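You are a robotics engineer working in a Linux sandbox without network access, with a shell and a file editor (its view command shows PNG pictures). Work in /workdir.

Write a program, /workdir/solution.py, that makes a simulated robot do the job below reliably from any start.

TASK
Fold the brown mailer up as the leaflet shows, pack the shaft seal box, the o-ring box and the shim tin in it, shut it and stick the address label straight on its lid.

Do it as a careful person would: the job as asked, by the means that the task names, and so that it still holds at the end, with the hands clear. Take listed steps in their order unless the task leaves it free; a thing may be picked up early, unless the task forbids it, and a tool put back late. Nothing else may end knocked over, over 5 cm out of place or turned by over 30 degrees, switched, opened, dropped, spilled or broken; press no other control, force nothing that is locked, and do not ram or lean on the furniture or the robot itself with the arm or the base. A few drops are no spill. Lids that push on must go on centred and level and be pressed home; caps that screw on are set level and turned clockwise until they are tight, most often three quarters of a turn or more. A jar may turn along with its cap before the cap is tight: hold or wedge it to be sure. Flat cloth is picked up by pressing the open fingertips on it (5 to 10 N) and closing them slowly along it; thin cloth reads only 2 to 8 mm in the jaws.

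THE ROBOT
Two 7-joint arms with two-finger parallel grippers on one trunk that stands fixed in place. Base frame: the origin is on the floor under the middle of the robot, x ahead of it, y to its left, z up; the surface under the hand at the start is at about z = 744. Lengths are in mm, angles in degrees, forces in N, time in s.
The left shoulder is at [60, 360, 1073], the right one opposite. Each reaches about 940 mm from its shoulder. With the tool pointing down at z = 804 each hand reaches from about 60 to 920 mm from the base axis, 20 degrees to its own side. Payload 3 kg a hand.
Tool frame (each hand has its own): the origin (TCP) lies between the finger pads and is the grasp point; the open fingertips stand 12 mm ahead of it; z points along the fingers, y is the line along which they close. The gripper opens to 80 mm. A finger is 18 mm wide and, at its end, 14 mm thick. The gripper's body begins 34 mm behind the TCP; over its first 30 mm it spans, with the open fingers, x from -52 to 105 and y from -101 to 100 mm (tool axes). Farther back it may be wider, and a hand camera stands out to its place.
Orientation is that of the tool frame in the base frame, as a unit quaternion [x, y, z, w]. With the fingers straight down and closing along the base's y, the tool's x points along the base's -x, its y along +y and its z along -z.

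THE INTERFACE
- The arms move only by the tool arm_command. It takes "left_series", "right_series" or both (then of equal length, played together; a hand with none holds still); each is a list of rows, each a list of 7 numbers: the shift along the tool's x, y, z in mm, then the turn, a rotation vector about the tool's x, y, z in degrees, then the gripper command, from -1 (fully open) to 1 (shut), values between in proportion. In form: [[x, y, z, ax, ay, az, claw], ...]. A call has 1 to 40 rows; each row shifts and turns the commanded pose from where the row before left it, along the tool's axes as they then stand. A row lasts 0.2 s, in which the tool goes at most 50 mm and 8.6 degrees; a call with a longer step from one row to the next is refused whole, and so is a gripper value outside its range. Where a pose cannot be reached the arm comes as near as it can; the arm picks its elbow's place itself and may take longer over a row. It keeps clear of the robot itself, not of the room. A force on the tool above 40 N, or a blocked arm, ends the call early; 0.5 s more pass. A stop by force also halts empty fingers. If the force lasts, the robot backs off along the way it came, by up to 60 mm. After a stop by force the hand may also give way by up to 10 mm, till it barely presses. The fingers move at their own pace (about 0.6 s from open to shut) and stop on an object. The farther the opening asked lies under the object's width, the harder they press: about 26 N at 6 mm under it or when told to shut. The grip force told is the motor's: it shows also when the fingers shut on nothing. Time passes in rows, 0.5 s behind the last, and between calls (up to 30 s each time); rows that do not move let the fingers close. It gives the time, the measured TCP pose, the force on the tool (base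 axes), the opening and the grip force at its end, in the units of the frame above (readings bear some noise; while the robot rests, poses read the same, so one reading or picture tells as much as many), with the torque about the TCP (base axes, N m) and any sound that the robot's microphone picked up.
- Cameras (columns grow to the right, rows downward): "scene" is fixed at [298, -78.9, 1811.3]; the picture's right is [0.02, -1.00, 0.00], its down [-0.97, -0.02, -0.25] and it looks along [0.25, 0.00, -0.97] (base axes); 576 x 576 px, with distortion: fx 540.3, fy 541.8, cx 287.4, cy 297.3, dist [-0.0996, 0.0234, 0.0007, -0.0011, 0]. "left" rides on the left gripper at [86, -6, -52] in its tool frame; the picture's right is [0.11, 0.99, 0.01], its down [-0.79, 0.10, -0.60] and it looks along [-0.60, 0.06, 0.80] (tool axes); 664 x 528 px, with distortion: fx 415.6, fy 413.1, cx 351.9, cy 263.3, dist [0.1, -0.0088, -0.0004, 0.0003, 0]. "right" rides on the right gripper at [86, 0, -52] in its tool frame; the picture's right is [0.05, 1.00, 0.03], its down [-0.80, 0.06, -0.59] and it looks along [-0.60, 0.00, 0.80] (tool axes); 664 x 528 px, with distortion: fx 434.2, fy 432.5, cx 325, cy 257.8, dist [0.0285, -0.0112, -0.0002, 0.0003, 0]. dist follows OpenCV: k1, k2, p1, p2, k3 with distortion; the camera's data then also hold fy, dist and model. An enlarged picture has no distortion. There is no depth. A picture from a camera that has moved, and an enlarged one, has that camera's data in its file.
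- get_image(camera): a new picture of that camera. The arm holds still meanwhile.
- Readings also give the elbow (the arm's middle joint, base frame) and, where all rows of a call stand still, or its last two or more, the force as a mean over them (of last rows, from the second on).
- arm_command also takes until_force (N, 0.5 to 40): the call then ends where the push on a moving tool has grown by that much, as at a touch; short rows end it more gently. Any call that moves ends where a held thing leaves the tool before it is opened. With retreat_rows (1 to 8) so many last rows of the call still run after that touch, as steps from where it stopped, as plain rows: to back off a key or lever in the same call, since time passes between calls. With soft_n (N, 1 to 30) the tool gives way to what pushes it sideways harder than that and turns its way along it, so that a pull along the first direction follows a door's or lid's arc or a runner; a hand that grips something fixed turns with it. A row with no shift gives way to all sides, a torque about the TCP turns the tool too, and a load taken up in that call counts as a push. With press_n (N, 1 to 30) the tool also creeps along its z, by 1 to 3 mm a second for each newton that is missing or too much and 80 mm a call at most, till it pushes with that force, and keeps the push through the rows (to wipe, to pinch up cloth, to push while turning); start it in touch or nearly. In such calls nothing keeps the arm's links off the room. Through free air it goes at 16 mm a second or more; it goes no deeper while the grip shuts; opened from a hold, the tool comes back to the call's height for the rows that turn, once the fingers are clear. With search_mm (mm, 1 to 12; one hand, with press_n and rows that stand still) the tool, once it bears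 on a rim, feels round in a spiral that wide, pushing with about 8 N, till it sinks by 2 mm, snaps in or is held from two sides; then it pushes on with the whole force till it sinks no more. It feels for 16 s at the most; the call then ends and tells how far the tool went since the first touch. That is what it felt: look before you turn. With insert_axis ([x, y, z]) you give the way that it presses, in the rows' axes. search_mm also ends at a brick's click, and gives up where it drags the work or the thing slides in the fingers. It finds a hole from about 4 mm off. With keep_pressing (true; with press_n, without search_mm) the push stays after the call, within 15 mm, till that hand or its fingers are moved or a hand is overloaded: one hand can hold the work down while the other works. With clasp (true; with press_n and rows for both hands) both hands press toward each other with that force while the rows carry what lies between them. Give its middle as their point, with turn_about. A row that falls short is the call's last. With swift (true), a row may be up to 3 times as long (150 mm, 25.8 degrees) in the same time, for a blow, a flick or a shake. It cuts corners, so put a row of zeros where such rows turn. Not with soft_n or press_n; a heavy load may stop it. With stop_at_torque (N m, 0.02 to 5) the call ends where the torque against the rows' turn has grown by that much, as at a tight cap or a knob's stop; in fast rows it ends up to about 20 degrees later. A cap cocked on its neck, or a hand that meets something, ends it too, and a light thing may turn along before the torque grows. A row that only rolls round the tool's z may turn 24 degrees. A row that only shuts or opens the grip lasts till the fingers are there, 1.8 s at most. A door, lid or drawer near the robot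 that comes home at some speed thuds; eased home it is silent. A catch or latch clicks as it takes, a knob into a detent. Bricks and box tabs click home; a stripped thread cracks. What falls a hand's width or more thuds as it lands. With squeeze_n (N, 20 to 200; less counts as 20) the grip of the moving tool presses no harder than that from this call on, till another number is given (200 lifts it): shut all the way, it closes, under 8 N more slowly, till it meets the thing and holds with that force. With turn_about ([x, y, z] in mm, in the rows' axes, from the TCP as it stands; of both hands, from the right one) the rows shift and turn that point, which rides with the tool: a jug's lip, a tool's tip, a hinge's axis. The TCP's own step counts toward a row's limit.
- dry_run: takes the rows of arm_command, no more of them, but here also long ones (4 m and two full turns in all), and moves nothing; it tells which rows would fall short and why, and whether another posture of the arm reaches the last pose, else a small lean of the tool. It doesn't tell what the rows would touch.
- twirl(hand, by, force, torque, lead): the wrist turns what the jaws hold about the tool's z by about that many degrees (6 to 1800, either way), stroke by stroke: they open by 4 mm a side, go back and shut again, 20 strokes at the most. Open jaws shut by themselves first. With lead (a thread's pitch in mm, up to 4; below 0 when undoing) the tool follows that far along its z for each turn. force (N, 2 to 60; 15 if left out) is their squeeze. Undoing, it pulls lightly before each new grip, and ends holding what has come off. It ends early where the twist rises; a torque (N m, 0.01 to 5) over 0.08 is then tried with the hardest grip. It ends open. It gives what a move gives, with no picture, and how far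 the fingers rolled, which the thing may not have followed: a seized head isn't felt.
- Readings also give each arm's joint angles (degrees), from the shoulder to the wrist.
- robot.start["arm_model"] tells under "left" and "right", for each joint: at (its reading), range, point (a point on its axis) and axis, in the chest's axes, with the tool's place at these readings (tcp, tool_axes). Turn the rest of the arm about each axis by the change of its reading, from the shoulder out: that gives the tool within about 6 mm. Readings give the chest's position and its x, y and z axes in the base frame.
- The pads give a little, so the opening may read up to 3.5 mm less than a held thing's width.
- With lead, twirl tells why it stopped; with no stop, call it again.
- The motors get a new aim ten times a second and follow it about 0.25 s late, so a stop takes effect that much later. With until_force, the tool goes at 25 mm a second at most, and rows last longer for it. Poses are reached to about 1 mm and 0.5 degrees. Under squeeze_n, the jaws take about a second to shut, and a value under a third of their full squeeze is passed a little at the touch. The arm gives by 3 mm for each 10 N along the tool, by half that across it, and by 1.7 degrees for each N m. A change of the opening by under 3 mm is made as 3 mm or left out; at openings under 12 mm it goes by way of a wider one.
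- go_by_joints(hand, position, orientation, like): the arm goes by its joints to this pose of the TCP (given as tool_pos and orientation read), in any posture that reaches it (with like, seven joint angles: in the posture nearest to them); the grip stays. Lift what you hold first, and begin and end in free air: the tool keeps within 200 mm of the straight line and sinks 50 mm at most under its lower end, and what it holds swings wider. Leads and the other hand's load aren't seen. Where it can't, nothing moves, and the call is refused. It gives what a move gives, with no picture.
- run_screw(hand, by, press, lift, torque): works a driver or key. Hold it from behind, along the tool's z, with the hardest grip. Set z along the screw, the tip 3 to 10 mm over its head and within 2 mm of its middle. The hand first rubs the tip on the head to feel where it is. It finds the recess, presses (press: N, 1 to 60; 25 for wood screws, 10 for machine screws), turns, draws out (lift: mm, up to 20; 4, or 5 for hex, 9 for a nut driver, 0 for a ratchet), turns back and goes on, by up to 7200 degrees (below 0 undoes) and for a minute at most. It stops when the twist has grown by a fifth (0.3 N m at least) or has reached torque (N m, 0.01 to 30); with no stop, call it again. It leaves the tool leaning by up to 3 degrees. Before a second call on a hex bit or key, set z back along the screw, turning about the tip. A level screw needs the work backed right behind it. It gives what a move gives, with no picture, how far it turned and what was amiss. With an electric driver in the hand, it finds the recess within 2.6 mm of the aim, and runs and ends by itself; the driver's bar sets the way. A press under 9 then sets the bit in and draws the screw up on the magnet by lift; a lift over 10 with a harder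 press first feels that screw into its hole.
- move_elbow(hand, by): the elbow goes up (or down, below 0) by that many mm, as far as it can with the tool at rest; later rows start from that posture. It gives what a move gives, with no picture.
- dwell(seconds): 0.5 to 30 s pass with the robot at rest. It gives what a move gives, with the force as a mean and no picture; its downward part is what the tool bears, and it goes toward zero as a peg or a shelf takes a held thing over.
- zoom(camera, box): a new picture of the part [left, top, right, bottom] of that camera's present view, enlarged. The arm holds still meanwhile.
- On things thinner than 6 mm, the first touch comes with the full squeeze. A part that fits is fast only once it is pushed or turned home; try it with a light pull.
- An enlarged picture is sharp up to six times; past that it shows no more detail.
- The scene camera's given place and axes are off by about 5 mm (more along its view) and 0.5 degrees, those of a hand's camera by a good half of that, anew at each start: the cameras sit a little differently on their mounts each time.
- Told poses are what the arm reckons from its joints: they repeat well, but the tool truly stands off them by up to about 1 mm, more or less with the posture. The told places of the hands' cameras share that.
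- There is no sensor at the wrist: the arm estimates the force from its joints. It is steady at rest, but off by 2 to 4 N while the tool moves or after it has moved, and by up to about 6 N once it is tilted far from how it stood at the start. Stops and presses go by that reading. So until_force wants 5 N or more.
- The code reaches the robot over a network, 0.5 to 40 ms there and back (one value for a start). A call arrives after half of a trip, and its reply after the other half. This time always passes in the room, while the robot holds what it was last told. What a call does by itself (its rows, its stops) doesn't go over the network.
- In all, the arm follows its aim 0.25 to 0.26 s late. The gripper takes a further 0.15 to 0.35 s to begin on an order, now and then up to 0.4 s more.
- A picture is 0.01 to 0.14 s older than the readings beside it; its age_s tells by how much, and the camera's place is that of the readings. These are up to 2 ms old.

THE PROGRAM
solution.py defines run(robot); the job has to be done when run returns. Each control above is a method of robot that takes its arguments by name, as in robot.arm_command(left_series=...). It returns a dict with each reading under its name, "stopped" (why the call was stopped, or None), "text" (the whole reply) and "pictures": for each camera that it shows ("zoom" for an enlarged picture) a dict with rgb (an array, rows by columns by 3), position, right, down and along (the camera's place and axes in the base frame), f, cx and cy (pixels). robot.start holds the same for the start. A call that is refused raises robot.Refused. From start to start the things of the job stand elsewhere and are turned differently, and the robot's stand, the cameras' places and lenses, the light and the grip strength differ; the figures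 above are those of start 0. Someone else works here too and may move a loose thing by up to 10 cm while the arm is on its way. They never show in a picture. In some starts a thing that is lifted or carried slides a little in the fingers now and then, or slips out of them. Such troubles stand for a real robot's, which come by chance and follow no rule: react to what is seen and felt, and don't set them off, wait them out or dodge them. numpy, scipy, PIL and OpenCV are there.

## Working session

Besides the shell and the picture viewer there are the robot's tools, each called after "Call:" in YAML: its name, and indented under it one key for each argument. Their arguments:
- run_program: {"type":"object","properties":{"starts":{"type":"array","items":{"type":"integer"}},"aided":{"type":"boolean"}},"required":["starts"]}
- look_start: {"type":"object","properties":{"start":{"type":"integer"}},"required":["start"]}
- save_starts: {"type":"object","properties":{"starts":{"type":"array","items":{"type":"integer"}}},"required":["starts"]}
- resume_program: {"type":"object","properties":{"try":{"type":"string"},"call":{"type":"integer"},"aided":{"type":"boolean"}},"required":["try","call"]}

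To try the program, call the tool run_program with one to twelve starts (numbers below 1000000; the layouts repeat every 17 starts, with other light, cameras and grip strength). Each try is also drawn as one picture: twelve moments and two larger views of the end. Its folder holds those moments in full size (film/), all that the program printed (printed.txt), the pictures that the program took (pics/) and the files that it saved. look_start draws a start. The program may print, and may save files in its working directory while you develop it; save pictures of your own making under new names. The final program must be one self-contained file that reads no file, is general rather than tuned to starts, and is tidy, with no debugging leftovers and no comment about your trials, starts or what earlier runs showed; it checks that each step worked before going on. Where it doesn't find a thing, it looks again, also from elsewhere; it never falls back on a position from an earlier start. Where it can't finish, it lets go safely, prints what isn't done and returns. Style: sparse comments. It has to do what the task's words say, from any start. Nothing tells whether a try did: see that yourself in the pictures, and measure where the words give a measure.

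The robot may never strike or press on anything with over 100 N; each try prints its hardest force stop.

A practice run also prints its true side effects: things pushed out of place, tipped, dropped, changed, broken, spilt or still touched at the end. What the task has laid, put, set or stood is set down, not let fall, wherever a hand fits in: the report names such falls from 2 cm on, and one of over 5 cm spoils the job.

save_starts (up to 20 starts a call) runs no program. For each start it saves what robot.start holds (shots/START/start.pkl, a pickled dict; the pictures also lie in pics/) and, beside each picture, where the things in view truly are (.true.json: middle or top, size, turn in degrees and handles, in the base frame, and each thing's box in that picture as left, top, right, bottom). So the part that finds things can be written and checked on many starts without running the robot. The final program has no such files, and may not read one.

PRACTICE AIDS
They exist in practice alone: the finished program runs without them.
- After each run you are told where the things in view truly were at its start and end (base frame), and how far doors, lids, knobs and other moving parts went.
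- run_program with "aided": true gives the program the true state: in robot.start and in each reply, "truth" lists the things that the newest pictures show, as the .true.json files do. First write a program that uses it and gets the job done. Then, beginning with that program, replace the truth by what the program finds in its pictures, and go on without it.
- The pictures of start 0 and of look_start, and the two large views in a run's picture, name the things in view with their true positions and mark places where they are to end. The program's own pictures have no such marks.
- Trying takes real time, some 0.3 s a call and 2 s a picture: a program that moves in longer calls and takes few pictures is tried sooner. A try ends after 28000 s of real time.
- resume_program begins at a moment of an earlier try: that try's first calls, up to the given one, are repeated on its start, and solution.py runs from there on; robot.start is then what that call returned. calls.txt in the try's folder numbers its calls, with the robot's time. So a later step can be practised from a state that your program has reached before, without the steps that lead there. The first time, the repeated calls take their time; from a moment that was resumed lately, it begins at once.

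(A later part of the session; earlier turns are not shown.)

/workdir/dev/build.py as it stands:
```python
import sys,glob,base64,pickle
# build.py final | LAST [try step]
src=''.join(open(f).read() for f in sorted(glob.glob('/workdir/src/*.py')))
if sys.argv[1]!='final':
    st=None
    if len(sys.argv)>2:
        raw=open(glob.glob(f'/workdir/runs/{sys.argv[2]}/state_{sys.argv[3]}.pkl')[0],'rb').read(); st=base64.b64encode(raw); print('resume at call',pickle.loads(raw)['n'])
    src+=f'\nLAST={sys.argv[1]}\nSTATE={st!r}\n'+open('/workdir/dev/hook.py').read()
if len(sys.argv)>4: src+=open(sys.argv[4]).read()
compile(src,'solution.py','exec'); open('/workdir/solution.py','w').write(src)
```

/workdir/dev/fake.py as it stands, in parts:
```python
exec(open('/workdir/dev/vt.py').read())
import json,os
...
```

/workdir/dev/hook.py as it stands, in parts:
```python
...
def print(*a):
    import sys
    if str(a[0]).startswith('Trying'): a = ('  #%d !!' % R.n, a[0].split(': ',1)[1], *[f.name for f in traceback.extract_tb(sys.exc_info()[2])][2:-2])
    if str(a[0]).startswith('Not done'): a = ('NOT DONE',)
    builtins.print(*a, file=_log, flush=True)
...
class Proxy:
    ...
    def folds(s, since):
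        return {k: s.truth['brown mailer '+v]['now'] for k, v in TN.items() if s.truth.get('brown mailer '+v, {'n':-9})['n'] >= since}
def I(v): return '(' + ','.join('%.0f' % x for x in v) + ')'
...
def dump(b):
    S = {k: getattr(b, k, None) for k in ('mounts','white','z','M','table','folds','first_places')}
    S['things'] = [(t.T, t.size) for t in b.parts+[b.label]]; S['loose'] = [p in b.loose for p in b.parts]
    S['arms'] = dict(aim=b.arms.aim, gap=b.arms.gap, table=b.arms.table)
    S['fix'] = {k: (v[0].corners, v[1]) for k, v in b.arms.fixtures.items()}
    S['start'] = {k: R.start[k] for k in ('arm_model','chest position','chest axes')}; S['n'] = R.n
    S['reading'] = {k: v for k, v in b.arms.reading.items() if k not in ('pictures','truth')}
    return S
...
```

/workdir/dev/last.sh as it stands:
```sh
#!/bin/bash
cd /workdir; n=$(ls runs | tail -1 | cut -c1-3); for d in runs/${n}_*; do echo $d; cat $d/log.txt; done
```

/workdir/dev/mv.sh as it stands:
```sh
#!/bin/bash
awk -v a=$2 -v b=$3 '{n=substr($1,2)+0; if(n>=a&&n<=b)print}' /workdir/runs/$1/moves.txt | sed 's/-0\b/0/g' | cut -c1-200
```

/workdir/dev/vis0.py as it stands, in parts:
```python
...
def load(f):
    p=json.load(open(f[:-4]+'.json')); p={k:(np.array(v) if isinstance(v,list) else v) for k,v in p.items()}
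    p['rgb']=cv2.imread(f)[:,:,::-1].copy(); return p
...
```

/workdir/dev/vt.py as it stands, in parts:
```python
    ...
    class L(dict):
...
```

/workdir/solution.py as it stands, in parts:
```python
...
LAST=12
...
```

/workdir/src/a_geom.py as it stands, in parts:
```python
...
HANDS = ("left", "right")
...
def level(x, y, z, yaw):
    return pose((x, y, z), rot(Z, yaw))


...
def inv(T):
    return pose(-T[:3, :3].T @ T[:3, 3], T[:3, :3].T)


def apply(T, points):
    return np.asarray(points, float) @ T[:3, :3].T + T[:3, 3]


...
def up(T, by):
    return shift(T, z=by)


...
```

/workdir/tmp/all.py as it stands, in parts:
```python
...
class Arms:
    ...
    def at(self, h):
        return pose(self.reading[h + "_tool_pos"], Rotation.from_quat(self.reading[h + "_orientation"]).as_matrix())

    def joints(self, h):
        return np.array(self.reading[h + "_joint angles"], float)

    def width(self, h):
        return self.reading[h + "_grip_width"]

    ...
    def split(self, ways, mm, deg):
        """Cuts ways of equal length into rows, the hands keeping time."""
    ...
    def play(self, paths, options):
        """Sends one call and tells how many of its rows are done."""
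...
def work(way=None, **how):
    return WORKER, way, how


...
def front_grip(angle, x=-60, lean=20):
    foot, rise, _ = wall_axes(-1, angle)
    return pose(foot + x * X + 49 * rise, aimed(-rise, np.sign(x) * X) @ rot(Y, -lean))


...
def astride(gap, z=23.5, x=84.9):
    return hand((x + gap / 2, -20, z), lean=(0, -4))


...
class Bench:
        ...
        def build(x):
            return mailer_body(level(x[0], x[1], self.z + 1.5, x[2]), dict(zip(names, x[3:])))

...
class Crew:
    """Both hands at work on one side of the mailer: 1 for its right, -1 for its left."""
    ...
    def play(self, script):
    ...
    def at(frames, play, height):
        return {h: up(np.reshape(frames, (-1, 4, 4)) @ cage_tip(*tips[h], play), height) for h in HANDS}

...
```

```bash
cd /workdir && dev/mv.sh 076_start14 97 108| sed 's/ j[0-9]*//g'; dev/mv.sh 076_start14 191 214| sed 's/ j[0-9]*//g';  dev/mv.sh 076_start14 275 298| sed 's/ j[0-9]*//g'; grep -n -i click runs/076_start14/calls.txt | head; sed -n 201,203p runs/076_start14/calls.txt | cut -c1-300
```

```text
#97  L(-86,240,178) f(-2,0,1) g80 r(57,-70,36) f(-3,-1,2) g3 M(-1,0,0)/0 t0 
#98  L(-87,265,69) f(-2,2,2) g80 r(57,-70,36) f(-3,-2,0) g3 M(-1,0,0)/0 t0 
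#99  l(-86,265,69) f(-2,2,-1) g80 R(74,-70,84) f(0,0,0) g3 M(7,-1,58)/0 t17 F68 sR2 rR2 iR2
#100  L(-37,240,68) f(-4,1,2) g80 r(75,-69,83) f(3,-1,-2) g3 M(9,2,58)/-2 t17 
#101  l(-36,240,69) f(-3,1,2) g80 R(57,-70,38) f(-1,-1,0) g3 M(-1,-1,8)/0 t7 F81
#102  l(-36,240,68) f(-3,1,2) g80 R(57,-70,37) f(-2,-1,1) g50 M(-1,0,7)/0 t7 F74 B2 sR0
#103  l(-36,240,68) f(-2,1,0) g80 R(78,-85,91) f(-2,-2,0) g50 M(-1,-1,7)/0 t7 
#104  l(-36,240,69) f(-2,0,1) g80 R(51,-5,121) f(-1,-1,0) g80 M(-1,-1,7)/0 t7 
#105  l(-36,240,69) f(-1,0,1) g80 R(51,-6,26) f(1,-2,1) g80 M(0,-1,7)/0 t7 
#106  l(-36,240,69) f(-1,0,0) g80 R(51,-4,2) f(3,-1,17) g80 M(-1,-1,0)/0 t0 B9 L6
#107  L(-55,-6,182) f(-2,-1,2) g80 r(50,-6,2) f(0,-1,2) g80 M(15,-21,0)/14 t0 B83 rR1
#108  L(-284,-16,311) f(-1,-1,0) g80 r(50,-6,2) f(-1,-3,1) g80 M(17,-26,0)/17 t0 B33 L0
#192  l(-56,-61,38) f(-1,-3,17) g3 R(234,-9,130) f(-2,0,0) g60 M(0,0,0)/0 t0 
#193  L(-56,-59,38) f(-2,-1,16) g3 r(234,-8,130) f(0,0,0) g60 M(0,0,0)/0 t0 F90
#194  l(-57,-59,38) f(-3,-1,16) g3 R(138,-9,106) f(-1,-1,-2) g60 M(0,0,0)/0 t0 feR89 beR89 sR87 rR4 iR4
#195  l(-57,-59,38) f(-3,-1,16) g3 R(96,-9,34) f(-4,0,2) g60 M(0,0,0)/0 t0 sR90 rR98 iR52
#196  l(-55,-59,38) f(2,-1,15) g3 R(104,-20,23) f(-8,-3,1) g61 M(2,0,0)/-1 t0 iR64
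#197  l(-54,-60,38) f(4,-1,15) g3 R(97,-20,24) f(-7,0,1) g44 M(2,-2,0)/-1 t0 
#198  l(-54,-60,38) f(4,0,14) g3 R(90,-20,24) f(-6,1,0) g29 M(3,-2,0)/-1 t0 
#199  l(-55,-59,38) f(2,-1,14) g3 R(92,-19,26) f(1,-2,8) g9 M(2,0,0)/0 t0 rR69 iR111 sL1
#200  l(-55,-59,38) f(2,0,13) g3 R(91,-19,26) f(4,-8,25) g9 M(2,0,0)/0 t0 
#201  l(-54,-59,38) f(1,1,0) g3 R(91,-20,21) f(-5,1,4) g15 M(2,0,0)/0 t0 rR71 iR103
#202  L(-54,-59,38) f(3,-2,16) g3 R(91,-19,21) f(-5,-2,17) g16 M(2,0,0)/0 t0 
#203  l(-55,-59,38) f(1,-3,16) g3 R(92,-19,22) f(1,1,0) g9 M(2,0,0)/0 t0 rR69 iR111
#204  l(-55,-59,38) f(1,-3,15) g3 R(91,-19,21) f(5,-2,15) g9 M(2,0,0)/0 t0 
#205  l(-55,-59,38) f(1,-3,15) g3 R(91,-19,21) f(0,-1,13) g15 M(2,0,0)/0 t0 rR70 iR107
#206  l(-55,-58,38) f(-2,-4,16) g3 R(91,-20,23) f(1,2,1) g9 M(1,1,1)/0 t0 rR68 iR112
#207  l(-55,-58,38) f(1,-4,14) g3 R(91,-19,21) f(2,-2,12) g9 M(1,1,0)/0 t0 
#208  l(-55,-58,38) f(1,-4,14) g3 R(91,-19,21) f(0,-2,12) g15 M(1,1,0)/0 t0 iR107
#209  l(-55,-58,38) f(1,-4,15) g3 R(92,-20,29) f(-2,-1,0) g15 M(1,1,0)/0 t0 
#210  l(-55,-58,38) f(0,-4,15) g3 R(92,-19,28) f(-2,0,0) g40 M(1,1,0)/0 t0 
#211  l(-55,-58,38) f(1,-4,14) g3 R(91,-20,120) f(-1,-1,0) g40 M(1,1,0)/0 t0 
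#212  L(-56,-58,38) f(0,-2,4) g3 r(91,-20,119) f(-1,-1,0) g40 M(0,1,0)/0 t0 
#213  L(-56,-58,38) f(-1,-1,1) g40 r(91,-20,119) f(-1,-1,0) g40 M(0,1,0)/0 t0 
#214  L(-78,-58,99) f(0,-1,0) g40 r(91,-20,119) f(-2,-1,1) g40 M(0,1,0)/0 t0 
#276  L(-237,-9,128) f(0,-3,-1) g60 r(55,-59,37) f(-1,-1,6) g3 M(-1,1,0)/0 t0 
#277  l(-238,-9,128) f(-1,-3,-1) g60 R(55,-59,37) f(-1,-1,6) g3 M(-1,1,0)/0 t0 
#278  L(-139,-8,105) f(-3,-2,-1) g60 r(56,-59,37) f(2,-2,6) g3 M(0,1,0)/-1 t0 feL89 sL87 rL4 iL4
#279  L(-97,-9,33) f(1,-2,1) g60 r(56,-59,37) f(2,-2,5) g3 M(0,1,0)/-1 t0 beL90 sL90 rL78 iL74
#280  L(-108,-20,23) f(4,0,0) g60 r(55,-60,37) f(0,-2,5) g3 M(-1,0,0)/0 t0 rL81 iL88
#281  L(-100,-19,23) f(1,-2,0) g44 r(54,-60,37) f(-3,-3,5) g3 M(-2,0,0)/0 t0 rL78
#282  L(-93,-19,23) f(1,-2,-1) g28 r(54,-60,37) f(-3,-3,5) g3 M(-3,-1,0)/0 t0 iL91
#283  L(-91,-19,24) f(-1,-2,-1) g9 r(55,-59,37) f(-1,-2,6) g3 M(-1,0,0)/0 t0 rL69 iL112
#284  L(-91,-19,24) f(-7,-4,24) g9 r(55,-59,37) f(-2,0,5) g3 M(-1,0,0)/0 t0 
#285  L(-90,-19,21) f(-2,-2,1) g18 r(54,-59,37) f(-2,-1,1) g3 M(-1,0,0)/0 t0 iL102
#286  L(-90,-19,21) f(4,-2,15) g16 R(54,-59,37) f(-4,1,4) g3 M(-1,0,0)/0 t0 rL73 iL99
#287  L(-91,-19,23) f(-1,-1,-1) g9 r(56,-59,37) f(-2,-1,8) g3 M(-1,0,1)/0 t0 rL68 iL112
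#288  L(-90,-19,22) f(-6,-3,19) g9 r(56,-59,37) f(-3,0,8) g3 M(0,0,0)/0 t0 
#289  L(-90,-20,21) f(-2,-2,18) g15 r(56,-59,37) f(-3,0,8) g3 M(0,0,0)/0 t0 iL109
#290  L(-90,-19,23) f(-3,-1,-1) g9 r(56,-59,37) f(-3,-1,8) g3 M(0,0,0)/0 t0 
#291  L(-90,-19,22) f(-6,-2,18) g9 r(56,-59,37) f(-2,-1,8) g3 M(0,0,0)/0 t0 
#292  L(-91,-20,21) f(-1,-1,14) g15 r(56,-59,37) f(-2,-1,8) g3 M(0,0,0)/0 t0 iL106
#293  L(-91,-20,27) f(1,-1,-1) g15 r(56,-59,37) f(-2,-1,8) g3 M(0,0,0)/0 t0 iL108
#294  L(-91,-19,29) f(-1,-2,0) g40 r(56,-59,37) f(-2,-1,8) g3 M(0,0,0)/0 t0 sL88 rL64 iL94
#295  L(-92,-19,120) f(-1,-1,-2) g40 r(56,-59,37) f(-3,-1,8) g3 M(0,0,0)/0 t0 feL87 rL43 iL65
#296  l(-91,-19,120) f(-1,-1,-1) g40 R(56,-60,37) f(-2,-2,-1) g3 M(-1,-1,0)/0 t0 
#297  l(-91,-19,120) f(-1,-1,-1) g40 R(56,-60,38) f(-2,-2,0) g40 M(4,0,0)/1 t0 F83 iR77
#298  l(-91,-19,120) f(0,0,-2) g40 R(79,-60,98) f(-1,-1,0) g40 M(9,-1,0)/2 t0 F74 feR83 rR51 iR61 beL85 sL51
201 360.4 s arm_command
202 362.1 s arm_command
203 363.7 s arm_command
```

```bash
cd /workdir && grep -n -A32 "def roll\|def lock" dev/f2.py | cut -c1-220 | head -60; ls runs/076_start14/pics | sed -n 55,75p | tr '\n' ' '
```

```text
54:def roll(A,s,M):
55-    w,h=('right','left')[::s]; S=side(M,s)
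56-    def tip(p,n,lean):
57-        R=hand((0,0,0),(0,-1),(lean,-16))[:3,:3]
58-        return S(pose(p+n*(1.5+7*abs(n@R[:,1]))-R@[0,37,12],R))
59-    def f(a):
60-        c,sn=np.cos(np.radians(a)),np.sin(np.radians(a))
61-        return tip(np.array([93+112*c,-10,112*sn]),np.array([sn,0,-c]),10)
62-    def g(p):
63-        c,sn=np.cos(np.radians(p)),np.sin(np.radians(p)); r=np.interp(p,[0,90,180],[42,44,40])
64-        o=np.array([93-6.6*np.sin(np.radians(p/2)),-10,63.2+6.6*np.cos(np.radians(p/2))])
65-        return tip(o+r*np.array([-sn,0,c]),np.array([c,0,sn]),np.interp(p,[30,130],[10,0]))
66-    A.go(w,[pose(M[:3,0]*s*15+[0,0,70])@f(40),pose(M[:3,0]*s*15)@f(40)],gap=60); tell(A,'behind',M)
67-    A.go(w,arc(f,40,90),rest=1); tell(A,'up',M); a0=0
68-    for a in (90,150):
69-        A.go(w,arc(g,a0,a,10),rest=1); tell(A,'p%d'%a,M); a0=a
70-    T=lambda gp,z=23.5,x=84.9:S(hand((x+gp/2,-20,z),(0,-1),(0,-4)))
71-    A.go(w,[T(60,x=68),T(60,x=78)],mm=5,deg=5); tell(A,'x',M)
72-    for gp in (44,28):
73-        A.go(w,T(gp,x=78),gap=gp); tell(A,'near',M)
74-    for k in range(3):
75-        A.go(w,T(10),gap=0,rest=4); tell(A,'pinch',M)
76-        A.go(w,T(10,15),mm=4,rest=2); tell(A,'press',M)
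77-        A.go(w,T(14,15),gap=15,rest=4); tell(A,'loose',M)
78-        if A.r.get('heard'): break
79-    A.go(w,T(12,28)); A.go(w,T(12,28),gap=40); A.go(w,T(12,120)); tell(A,'open',M)
80-def lid_frame(a,B=88):
81-    """origin on the lid hinge, y along the lid, z its inner normal"""
82-    return pose([0,59,0],rot([1,0,0],B))@pose([0,63,0],rot([1,0,0],a))
83-def lid_back(A,s,M,to=-35):
84-    w=('right','left')[s<0]; S=side(M,s)
85-    f=lambda a:S(hand((lid_frame(a)@[55,145,1.5,1])[:3],(0,-1),(5,0),(-9,0,12)))
86-    A.go(w,[up(f(22),50),f(22)],gap=20)
110_left.json 110_left.png 111_right.json 111_right.png 117_zoom.json 117_zoom.png 118_left.json 118_left.png 119_right.json 119_right.png 136_zoom.json 136_zoom.png 137_left.json 137_left.png 138_right.json 138_right.png 139_scene.json 139_scene.png 144_zoom.json 144_zoom.png 145_left.json 
```

```bash
cd /workdir && for f in $(grep -l -i "click" runs/*/log.txt runs/*/printed.txt 2>/dev/null | head -8); do echo "== $f"; grep -n -i -B7 -A1 -m1 "click" $f | cut -c1-210; done 2>/dev/null | head -70
```

```text
== runs/044_start14/log.txt
2-g40 t230 M[491 68 746] y-90 t0 | l[-56.1 -60.5 35.9] f[2 -2 8] g3 r[104.5 -8.5 25.6] f[-4 -1 4] g41 | F=87 Lo=1 Lt=1 Ro=90 Rt=71 Ri=103 eRF=90 eRB=90 wR=1
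3-g25 t231 M[491 68 746] y-90 t0 | l[-56. -60.6 35.9] f[3 -2 8] g3 r[99.1 -8.4 26.1] f[1 -2 5] g25 | F=87 B=83 Lo=1 Ro=90 Rt=69 Ri=109 eRF=90 eRB=90 wR=1
4-g18 t232 M[490 68 746] y-90 t0 | l[-56.5 -60.7 35.9] f[1 -2 9] g3 r[95.6 -8.6 25.6] f[0 -3 6] g18 | F=87 B=83 Lo=1 Ro=90 Rt=71 Ri=108 eRF=90 eRB=90 wR=1
5-g12 t234 M[491 68 746] y-90 t0 | l[-56.6 -60.6 35.9] f[1 -2 9] g3 r[92.7 -8.2 25.5] f[0 -1 7] g12 | F=87 B=83 Lo=1 Ro=90 Rt=74 Ri=105 eRF=90 eRB=90 wR=1
6-pinch t235 M[491 68 746] y-90 t0 | l[-56.6 -60.6 35.9] f[1 -2 8] g3 r[91.6 -8.2 25.4] f[2 -4 7] g9 | F=87 B=83 Lo=1 Ro=90 Rt=75 Ri=105 eRF=90 eRB=90 wR=1
7-open t238 M[491 68 746] y-90 t0 | l[-57. -60.4 35.6] f[0 -2 9] g3 r[90.5 -8.1 33.9] f[-2 -2 0] g40 | F=87 B=83 Lo=1 Ro=90 Rt=75 Ri=105 eRF=90 eRB=90 wR=1
8-F91 t239 M[490 69 746] y-90 t0 | l[-57.6 -58.5 35.9] f[1 -1 10] g3 r[90.5 -8.3 33.8] f[-2 -1 0] g40 | F=90 B=83 Lo=1 Ro=90 Rt=74 Ri=105 eRF=90 eRB=90 wR=1
9:SOUND heard: click, click ['stopped', 'text', 'time', 'chest position', 'chest axes', 'heard', 'truth', 'pictures']
10-press t241 M[490 69 746] y-90 t0 | l[-57.7 -58.5 35.8] f[1 1 5] g3 r[89.4 -7.7 24.6] f[-1 -2 14] g40 | F=90 B=87 Lo=1 Ro=90 Rt=80 Ri=99 eRF=90 eRB=90 wR=1 ['heard: click click']
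== runs/052_start14/log.txt
3-p90 t338 M[501 -60 746] y-90 t0 | l[-81.8 -9.6 68.1] f[0 -1 1] g60 r[54.9 -57.6 36.8] f[-2 -2 6] g3 | F=90 Lo=90 Lt=76 Li=12 Ro=90 Rt=80 Ri=99 eLF=90 eLB=90
4-p150 t340 M[501 -60 746] y-90 t0 | l[-96.3 -10.4 33.7] f[1 -3 2] g60 r[54.7 -57.9 36.8] f[-2 -4 10] g3 | F=90 Lo=90 Lt=99 Li=50 Ro=90 Rt=80 Ri=99 eLF=90 eLB=90
5-x t341 M[500 -57 746] y-89 t0 | l[-105.1 -20.9 23.6] f[8 -1 -2] g61 r[52.8 -58.4 36.8] f[-5 -2 9] g3 | F=90 Lo=89 Lt=98 Li=63 Ro=90 Rt=80 Ri=99 eLF=90 eLB=90
6-near t342 M[500 -56 746] y-89 t0 | l[-98.2 -21.2 23.6] f[6 -1 0] g45 r[51.8 -58.4 36.8] f[-9 -1 9] g3 | F=90 B=89 Lo=89 Lt=98 Li=64 Ro=90 Rt=80 Ri=99 eLF=90 eLB=90
7-near t344 M[500 -56 746] y-89 t0 | l[-89.7 -20.9 23.7] f[6 -1 0] g29 r[52.1 -58.4 36.9] f[-10 -1 10] g3 | F=90 B=89 Lo=89 Lt=97 Li=64 Ro=90 Rt=80 Ri=99 eLF=90 eLB=90
8-pinch t345 M[501 -59 746] y-90 t0 | l[-90.9 -20. 25.1] f[-1 1 4] g9 r[54.1 -58.3 36.8] f[-3 -2 10] g3 | F=90 B=88 Lo=90 Lt=76 Li=104 Ro=90 Rt=80 Ri=99 eLF=90 eLB=90
9-press t347 M[501 -59 746] y-90 t0 | l[-90.5 -19.8 25. ] f[-6 -6 24] g9 r[54.2 -58.5 36.8] f[-3 -3 12] g3 | F=90 B=88 Lo=90 Lt=77 Li=104 Ro=90 Rt=80 Ri=99 eLF=90 eLB=90
10:HEARD 'click, click'
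11-loose t348 M[501 -59 746] y-90 t0 | l[-91.1 -20.5 19.1] f[-1 -2 10] g15 r[54.3 -58.4 36.8] f[-3 -3 12] g3 | F=90 B=89 Lo=90 Lt=91 Li=88 Ro=90 Rt=80 Ri=99 eLF=90 eLB=90 ['heard: click click']
```

```bash
cd /workdir && dev/ed <<'EOF'
@@@
        if not a.reading['stopped']: IK.extend((h, q0[h], np.array(p, np.float32), a.joints(h)) for h, p in paths.items())
===
        if B.table is not None: IK.append({**dump(B), 'step': STEP[0], 'folds': dict(B.folds)})
@@@
IK = []
===
IK = []; STEP = [0]
@@@
dict(aim=b.arms.aim, gap=b.arms.gap,
===
dict(aim=dict(b.arms.aim), gap=dict(b.arms.gap),
@@@
    if i > LAST: raise SystemExit
===
    STEP[0] = i
    if i > LAST: raise SystemExit
@@@
    if str(a[0]).startswith('Not done'): a = ('NOT DONE',)
    builtins.print(*a, file=_log, flush=True)
===
    if str(a[0]).startswith('Not done'): a = ('NOT DONE',)
    builtins.print(*a, file=_log, flush=True)
    if '!!' in str(a[0]):
        FAILS.append(1)
        if len(FAILS) >= MAXFAIL: raise SystemExit
FAILS = []; MAXFAIL = 4
@@@
def PM(M):
===
def say(w, *keys):
    A = B.arms; Mi = inv(B.M); f = R.folds(R.n)
    print(w, *['%s%s f%s g%.1f' % (h[0], apply(Mi@A.at(h), 12*Z), I(Mi[:3,:3]@A.reading[h+'_ft_force']), A.width(h)) for h in HANDS if h in keys], *['%s%.1f' % (SN[k], v) for k, v in f.items() if SN[k] in keys], A.reading.get('heard') or '')
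def PM(M):
EOF
python3 - <<'EOF'
s=open('/workdir/dev/build.py').read()
s=s.replace("""        raw=open(glob.glob(f'/workdir/runs/{sys.argv[2]}/state_{sys.argv[3]}.pkl')[0],'rb').read(); st""","""        if sys.argv[3][0]=='@': raw=pickle.dumps([s for s in pickle.load(open(f'/workdir/runs/{sys.argv[2]}/looks.pkl','rb'))['ik'] if s['n']==int(sys.argv[3][1:])][0])
        else: raw=open(glob.glob(f'/workdir/runs/{sys.argv[2]}/state_{sys.argv[3]}.pkl')[0],'rb').read()
        st""")
open('/workdir/dev/build.py','w').write(s)
exec(open('/workdir/dev/vt.py').read())
S=pickle.load(open('runs/076_start14/state_3.pkl','rb')); L=[l for l in pickle.load(open('runs/076_start14/looks.pkl','rb'))['looks'] if l['n']==188][0]
M,f=L['result']; S.update(M=M,folds=f,n=198); S['arms'].update(aim={'right':M@astride(28,x=78),'left':level(560,160,M[2,3],-75)@up(front_grip(90),-4)},gap={'left':0,'right':28})
pickle.dump(S,open('runs/076_start14/state_x.pkl','wb'))
EOF
cat > tmp/x3.py <<'EOF'

def fold_side(b, side):
    c = Crew(b, side)
    def do(w, *s): c.play(s); say(w,'right','F','B','sR','rR','iR','feR','beR')
    for g,x in ((22,81),(18,83),(15,84),(12,84.9)): do('g%d'%g, work(astride(g,x=x),gap=g,rest=3))
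    do('pinch',work(astride(10), gap=0, rest=4))
    do('g12',work(astride(12), gap=12, rest=4))
    for z in (22,20,18,16): do('z',work(astride(12,z), rest=2))
    do('up',work(astride(12,30), rest=2))
    for z in (30,27,24,21,18): do('pinch',work(astride(10,z), gap=0, rest=4))
    R.zoom(camera='right',box=[200,150,460,400])
    raise SystemExit
EOF
python3 dev/build.py 12 076_start14 x tmp/x3.py
```

```text
resume at call 198
```

Call:
resume_program:
  try: "076_start14"
  call: 198
  aided: true

```text
start 14: the program ran to its end; ended at 382 s after 20 calls; force stops 0; side effects: so mailer front is still touched; so mailer right side is still touched; so mailer right inner is still touched; picture: runs/077_start14/film.png
truly, at the start (base frame, mm): brown mailer middle [509.0, -57.0, 746.0], turned -81.0 degrees; shaft seal box middle [648.0, 323.0, 754.0], turned 12.0 degrees; brown mailer inside top [512.0, -56.0, 747.0], turned -81.0 degrees; o-ring box middle [796.0, 110.0, 752.0], turned 170.0 degrees; shim tin middle [636.0, 228.0, 753.0], turned 161.0 degrees; address label middle [618.0, -300.0, 819.0], turned -106.0 degrees; label feeder middle [656.0, -311.0, 782.0], turned -106.0 degrees; brown mailer right inner wall middle [539.0, -249.0, 746.0], turned to 0.0 degrees (shut 90.0, open 0.0); brown mailer right wall top middle [533.0, -215.0, 746.0], turned to 0.0 degrees (shut 90.0, open 0.0); brown mailer right outer wall middle [528.0, -180.0, 746.0], turned to -0.0 degrees (shut 90.0, open 0.0); brown mailer right back ear middle [615.0, -158.0, 746.0], turned to 0.0 degrees (shut 90.0, open 0.0); brown mailer right front ear middle [439.0, -186.0, 746.0], turned to -0.0 degrees (shut 90.0, open 0.0); brown mailer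 right lid wing middle [703.0, -133.0, 746.0], turned to 0.0 degrees (shut 90.0, open 0.0); brown mailer back wall middle [598.0, -43.0, 746.0], turned to -0.0 degrees (shut 90.0, open 0.0); brown mailer left inner wall middle [478.0, 135.0, 746.0], turned to 0.0 degrees (shut 90.0, open 0.0); brown mailer front wall middle [419.0, -71.0, 746.0], turned to 0.0 degrees (shut 90.0, open 0.0)
truly, at the end (base frame, mm): brown mailer middle [560.0, 159.0, 746.0], turned -75.0 degrees; shaft seal box middle [648.0, 323.0, 754.0], turned 12.0 degrees; brown mailer inside top [564.0, 160.0, 747.0], turned -75.0 degrees; o-ring box middle [782.0, 420.0, 752.0], turned 170.0 degrees; shim tin middle [780.0, 319.0, 753.0], turned 161.0 degrees; address label middle [618.0, -300.0, 819.0], turned -106.0 degrees; brown mailer right front ear middle [551.0, 63.0, 776.0], turned to 89.8 degrees (shut 90.0, open 0.0); brown mailer right inner wall middle [582.0, 75.0, 780.0], turned to 111.9 degrees (shut 90.0, open 0.0); brown mailer right outer wall middle [584.0, 69.0, 778.0], turned to 90.3 degrees (shut 90.0, open 0.0); brown mailer right wall top middle [583.0, 72.0, 810.0], turned to 68.1 degrees (shut 90.0, open 0.0); brown mailer front wall middle [503.0, 144.0, 777.0], turned to 89.9 degrees (shut 90.0, open 0.0); brown mailer left outer wall middle [528.0, 280.0, 746.0], turned to 0.8 degrees (shut 90.0, open 0.0); brown mailer right lid wing middle [648.0, 73.0, 867.0], turned to 0.5 degrees (shut 90.0, open 0.0); brown mailer back wall middle [619.0, 174.0, 777.0], turned to 85.7 degrees (shut 90.0, open 0.0); brown mailer left wall top middle [519.0, 313.0, 747.0], turned to 1.2 degrees (shut 90.0, open 0.0); brown mailer left back ear middle [598.0, 288.0, 775.0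], turned to -17.8 degrees (shut 90.0, open 0.0)
truly, parts that move: brown mailer right inner wall turns from 90 (shut) to 0 (open) degrees: 0 at the start, -0.1 to 111.9 on the way, 111.9 at the end; brown mailer right wall top turns from 90 (shut) to 0 (open) degrees: 0 at the start, -0.2 to 97.5 on the way, 68.1 at the end; brown mailer right outer wall turns from 90 (shut) to 0 (open) degrees: -0 at the start, -0.2 to 90.4 on the way, 90.3 at the end; brown mailer right back ear turns from 90 (shut) to 0 (open) degrees: 0 at the start, -38.9 to 149.6 on the way, 89.9 at the end; brown mailer right front ear turns from 90 (shut) to 0 (open) degrees: -0 at the start, -0 to 152.6 on the way, 89.8 at the end; brown mailer right lid wing turns from 90 (shut) to 0 (open) degrees: 0 at the start, 0 to 0.6 on the way, 0.5 at the end; brown mailer back wall turns from 90 (shut) to 0 (open) degrees: -0 at the start, -0 to 150.9 on the way, 85.7 at the end; brown mailer left inner wall turns from 90 (shut) to 0 (open) degrees: 0 at the start, 0 to 1 on the way, 1 at the end
```

```bash
cd /workdir && dev/last.sh; ls runs/077_start14/pics | tail -3
```

```text
runs/077_start14
[3] #200 t356 
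g22 r[ 90.5 -20.   24.7] f(-4,0,2) g22.4 F90.1 B85.9 beR89.4 sR89.0 rR84.2 iR82.3 
  #202 STOP row 4 (right hand): the held thing left the tool
g18 r[ 90.8 -19.6  25. ] f(-7,1,3) g18.8 F90.0 B85.9 beR89.4 sR89.1 rR77.3 iR92.7 
g15 r[ 90.3 -19.8  25.1] f(-7,1,1) g16.0 F90.0 B85.9 beR89.4 sR89.2 rR76.1 iR94.5 
g12 r[ 91.  -18.9  25.6] f(-2,-1,5) g13.2 F90.1 B85.9 beR89.6 sR89.9 rR70.8 iR103.2 
pinch r[ 91.6 -18.7  25.8] f(-0,1,5) g9.2 F90.1 B85.9 beR89.6 sR90.0 rR69.6 iR110.5 
g12 r[ 90.8 -19.6  24.1] f(-5,-0,0) g12.0 F90.0 B85.9 beR89.5 sR89.7 rR69.8 iR106.1 
z r[ 90.8 -19.6  24. ] f(-5,-1,4) g12.0 F90.0 B85.9 beR89.5 sR89.7 rR69.8 iR106.2 
z r[ 90.8 -19.5  23.9] f(-4,-3,8) g12.0 F90.0 B85.9 beR89.5 sR89.7 rR69.7 iR106.3 
z r[ 90.8 -19.1  22.6] f(-4,-2,9) g12.0 F90.0 B85.9 beR89.5 sR89.7 rR69.7 iR106.4 
z r[ 90.8 -19.2  21.4] f(-4,-3,11) g12.0 F90.0 B85.9 beR89.5 sR89.7 rR69.7 iR106.5 
up r[ 91.5 -19.8  29.3] f(-4,-0,-3) g10.8 F90.2 B85.8 beR89.5 sR89.8 rR69.5 iR108.3 
pinch r[ 90.9 -18.6  30. ] f(1,-1,-0) g9.2 F90.1 B85.7 beR89.6 sR90.1 rR68.1 iR111.9 
pinch r[ 91.1 -18.9  28.7] f(-1,0,1) g9.2 F90.0 B85.7 beR89.6 sR90.1 rR68.3 iR111.7 
pinch r[ 91.2 -18.9  28.7] f(1,-2,8) g9.2 F90.0 B85.7 beR89.6 sR90.1 rR68.3 iR111.7 
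pinch r[ 91.  -18.9  28.7] f(2,-4,15) g9.2 F89.9 B85.7 beR89.8 sR90.2 rR68.1 iR111.9 
pinch r[ 90.9 -18.8  28.7] f(3,-6,21) g9.2 F89.9 B85.7 beR89.9 sR90.3 rR68.1 iR111.9 
end #218 t382 cpu 1 real 79
238_scene.png
257_zoom.json
257_zoom.png
```

```bash
cd /workdir && cat > tmp/x3.py <<'EOF'

def fold_side(b, side):
    c = Crew(b, side)
    def do(w, *s): c.play(s); say(w+' %.0fN'%b.arms.reading['right_gripper_force'],'right','B','sR','rR','iR')
    do('g9',work(astride(10), gap=9, rest=4))
    for z in (20,17,14): do('z',work(astride(10,z), rest=2))
    do('g14',work(astride(10), gap=14, rest=4))
    do('g8',work(astride(10), gap=8, rest=4))
    for z in (20,17,14): do('z',work(astride(10,z), rest=2))
    do('g14',work(astride(10), gap=14, rest=4))
    do('g7',work(astride(10), gap=7, rest=4))
    for z in (20,17,14): do('z',work(astride(10,z), rest=2))
    do('g30',work(astride(10), gap=30, rest=4))
    raise SystemExit
EOF
python3 dev/build.py 12 076_start14 x tmp/x3.py
```

```text
resume at call 198
```

Call:
resume_program:
  try: "076_start14"
  call: 198
  aided: true

```text
start 14: the program ran to its end; ended at 378 s after 17 calls; force stops 0; side effects: so mailer front is still touched; picture: runs/078_start14/film.png
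truly, at the start (base frame, mm): brown mailer middle [509.0, -57.0, 746.0], turned -81.0 degrees; shaft seal box middle [648.0, 323.0, 754.0], turned 12.0 degrees; brown mailer inside top [512.0, -56.0, 747.0], turned -81.0 degrees; o-ring box middle [796.0, 110.0, 752.0], turned 170.0 degrees; shim tin middle [636.0, 228.0, 753.0], turned 161.0 degrees; address label middle [618.0, -300.0, 819.0], turned -106.0 degrees; label feeder middle [656.0, -311.0, 782.0], turned -106.0 degrees; brown mailer right inner wall middle [539.0, -249.0, 746.0], turned to 0.0 degrees (shut 90.0, open 0.0); brown mailer right wall top middle [533.0, -215.0, 746.0], turned to 0.0 degrees (shut 90.0, open 0.0); brown mailer right outer wall middle [528.0, -180.0, 746.0], turned to -0.0 degrees (shut 90.0, open 0.0); brown mailer right back ear middle [615.0, -158.0, 746.0], turned to 0.0 degrees (shut 90.0, open 0.0); brown mailer right front ear middle [439.0, -186.0, 746.0], turned to -0.0 degrees (shut 90.0, open 0.0); brown mailer right lid wing middle [703.0, -133.0, 746.0], turned to 0.0 degrees (shut 90.0, open 0.0); brown mailer back wall middle [598.0, -43.0, 746.0], turned to -0.0 degrees (shut 90.0, open 0.0); brown mailer left inner wall middle [478.0, 135.0, 746.0], turned to 0.0 degrees (shut 90.0, open 0.0); brown mailer front wall middle [419.0, -71.0, 746.0], turned to 0.0 degrees (shut 90.0, open 0.0)
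truly, at the end (base frame, mm): brown mailer middle [559.0, 159.0, 746.0], turned -75.0 degrees; shaft seal box middle [648.0, 323.0, 754.0], turned 12.0 degrees; brown mailer inside top [563.0, 160.0, 747.0], turned -75.0 degrees; o-ring box middle [782.0, 420.0, 752.0], turned 170.0 degrees; shim tin middle [780.0, 319.0, 753.0], turned 161.0 degrees; address label middle [618.0, -300.0, 819.0], turned -106.0 degrees; brown mailer right front ear middle [550.0, 63.0, 776.0], turned to 89.5 degrees (shut 90.0, open 0.0); brown mailer right inner wall middle [581.0, 75.0, 779.0], turned to 96.8 degrees (shut 90.0, open 0.0); brown mailer right outer wall middle [582.0, 68.0, 778.0], turned to 89.6 degrees (shut 90.0, open 0.0); brown mailer right wall top middle [582.0, 71.0, 809.0], turned to 82.5 degrees (shut 90.0, open 0.0); brown mailer right back ear middle [614.0, 80.0, 777.0], turned to 89.5 degrees (shut 90.0, open 0.0); brown mailer left front ear middle [472.0, 256.0, 776.0], turned to 0.2 degrees (shut 90.0, open 0.0); brown mailer front wall middle [502.0, 144.0, 777.0], turned to 90.2 degrees (shut 90.0, open 0.0); brown mailer left outer wall middle [527.0, 280.0, 746.0], turned to 0.6 degrees (shut 90.0, open 0.0); brown mailer right lid wing middle [642.0, 72.0, 867.0], turned to 0.5 degrees (shut 90.0, open 0.0); brown mailer back wall middle [617.0, 174.0, 777.0], turned to 88.1 degrees (shut 90.0, open 0.0)
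truly, parts that move: brown mailer right inner wall turns from 90 (shut) to 0 (open) degrees: 0 at the start, 0 to 111.5 on the way, 96.8 at the end; brown mailer right wall top turns from 90 (shut) to 0 (open) degrees: 0 at the start, 0 to 96.9 on the way, 82.5 at the end; brown mailer right outer wall turns from 90 (shut) to 0 (open) degrees: -0 at the start, -0 to 90.4 on the way, 89.6 at the end; brown mailer right back ear turns from 90 (shut) to 0 (open) degrees: 0 at the start, 0 to 90 on the way, 89.5 at the end; brown mailer right front ear turns from 90 (shut) to 0 (open) degrees: -0 at the start, -0 to 90 on the way, 89.5 at the end; brown mailer right lid wing turns from 90 (shut) to 0 (open) degrees: 0 at the start, 0 to 0.5 on the way, 0.5 at the end; brown mailer back wall turns from 90 (shut) to 0 (open) degrees: -0 at the start, -0 to 88.1 on the way, 88.1 at the end; brown mailer left inner wall turns from 90 (shut) to 0 (open) degrees: 0 at the start, 0 to 0 on the way, 0 at the end
```

```bash
cd /workdir && dev/last.sh
```

```text
runs/078_start14
[3] #200 t356 
g9 10N r[ 91.4 -18.8  26.1] f(0,-3,5) g9.2 B85.8 sR90.2 rR68.5 iR111.5 
z 5N r[ 91.  -18.6  22.5] f(-1,-1,6) g9.6 B87.9 sR90.2 rR80.9 iR99.4 click, click
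z 5N r[ 91.5 -18.2  20. ] f(0,0,7) g9.6 B88.0 sR90.0 rR81.3 iR99.1 
z 4N r[ 91.4 -18.3  20. ] f(2,-0,14) g9.6 B88.0 sR90.3 rR81.3 iR99.0 
g14 0N r[ 90.2 -18.9  24.2] f(-1,-0,1) g13.6 B88.0 sR89.6 rR81.3 iR97.9 
g8 10N r[ 91.1 -19.   24.2] f(3,0,1) g9.6 B88.0 sR89.8 rR81.8 iR98.5 
z 10N r[ 90.8 -18.9  24.1] f(4,-3,9) g9.6 B88.1 sR90.2 rR81.8 iR98.5 
z 10N r[ 90.7 -18.6  23.3] f(5,-4,13) g9.6 B88.1 sR90.4 rR81.8 iR98.5 
z 10N r[ 90.8 -17.8  20.3] f(3,-2,13) g9.6 B88.1 sR90.3 rR82.1 iR98.3 
g14 0N r[ 89.6 -19.1  23.4] f(-1,-1,0) g13.6 B88.1 sR89.6 rR81.9 iR97.4 
g7 26N r[ 90.6 -19.3  23.3] f(1,-2,2) g9.6 B88.1 sR90.0 rR82.5 iR97.8 
z 26N r[ 90.6 -19.3  23.3] f(2,-4,8) g9.6 B88.1 sR90.0 rR82.5 iR97.8 
z 26N r[ 90.4 -19.2  23.3] f(4,-7,14) g9.6 B88.1 sR90.3 rR82.5 iR97.8 
z 26N r[ 90.3 -19.2  23.2] f(5,-9,21) g9.6 B88.1 sR90.4 rR82.5 iR97.8 
g30 0N r[ 89.4 -19.2  23.8] f(-2,-0,1) g30.4 B88.1 sR89.6 rR82.5 iR96.8 
end #215 t378 cpu 0 real 69
```

```bash
cd /workdir && python3 - <<'EOF'
import cv2,glob,numpy as np
fs=[sorted(glob.glob(f'{d}/pics/*_scene.png')) for d in sorted(glob.glob('runs/0[67]*'))]
seen={}
for f in fs:
    if len(f)>1 and int(f[1].split('/')[-1][:3])<12: seen[f[0].split('start')[1].split('/')[0]]=f[1]
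print(seen)
ims=[cv2.imread(seen[k])[60:460] for k in list(seen)[-6:]]
while len(ims)%2: ims.append(ims[0]*0)
cv2.imwrite('tmp/a.png',np.vstack([np.hstack(ims[i:i+2]) for i in range(0,len(ims),2)]))
EOF
```

```text
{'0': 'runs/066_start0/pics/002_scene.png', '1': 'runs/066_start1/pics/002_scene.png', '2': 'runs/070_start2/pics/005_scene.png', '3': 'runs/068_start3/pics/006_scene.png', '4': 'runs/066_start4/pics/002_scene.png', '5': 'runs/066_start5/pics/002_scene.png', '6': 'runs/066_start6/pics/002_scene.png', '7': 'runs/066_start7/pics/003_scene.png', '8': 'runs/066_start8/pics/003_scene.png', '14': 'runs/076_start14/pics/010_scene.png'}
```

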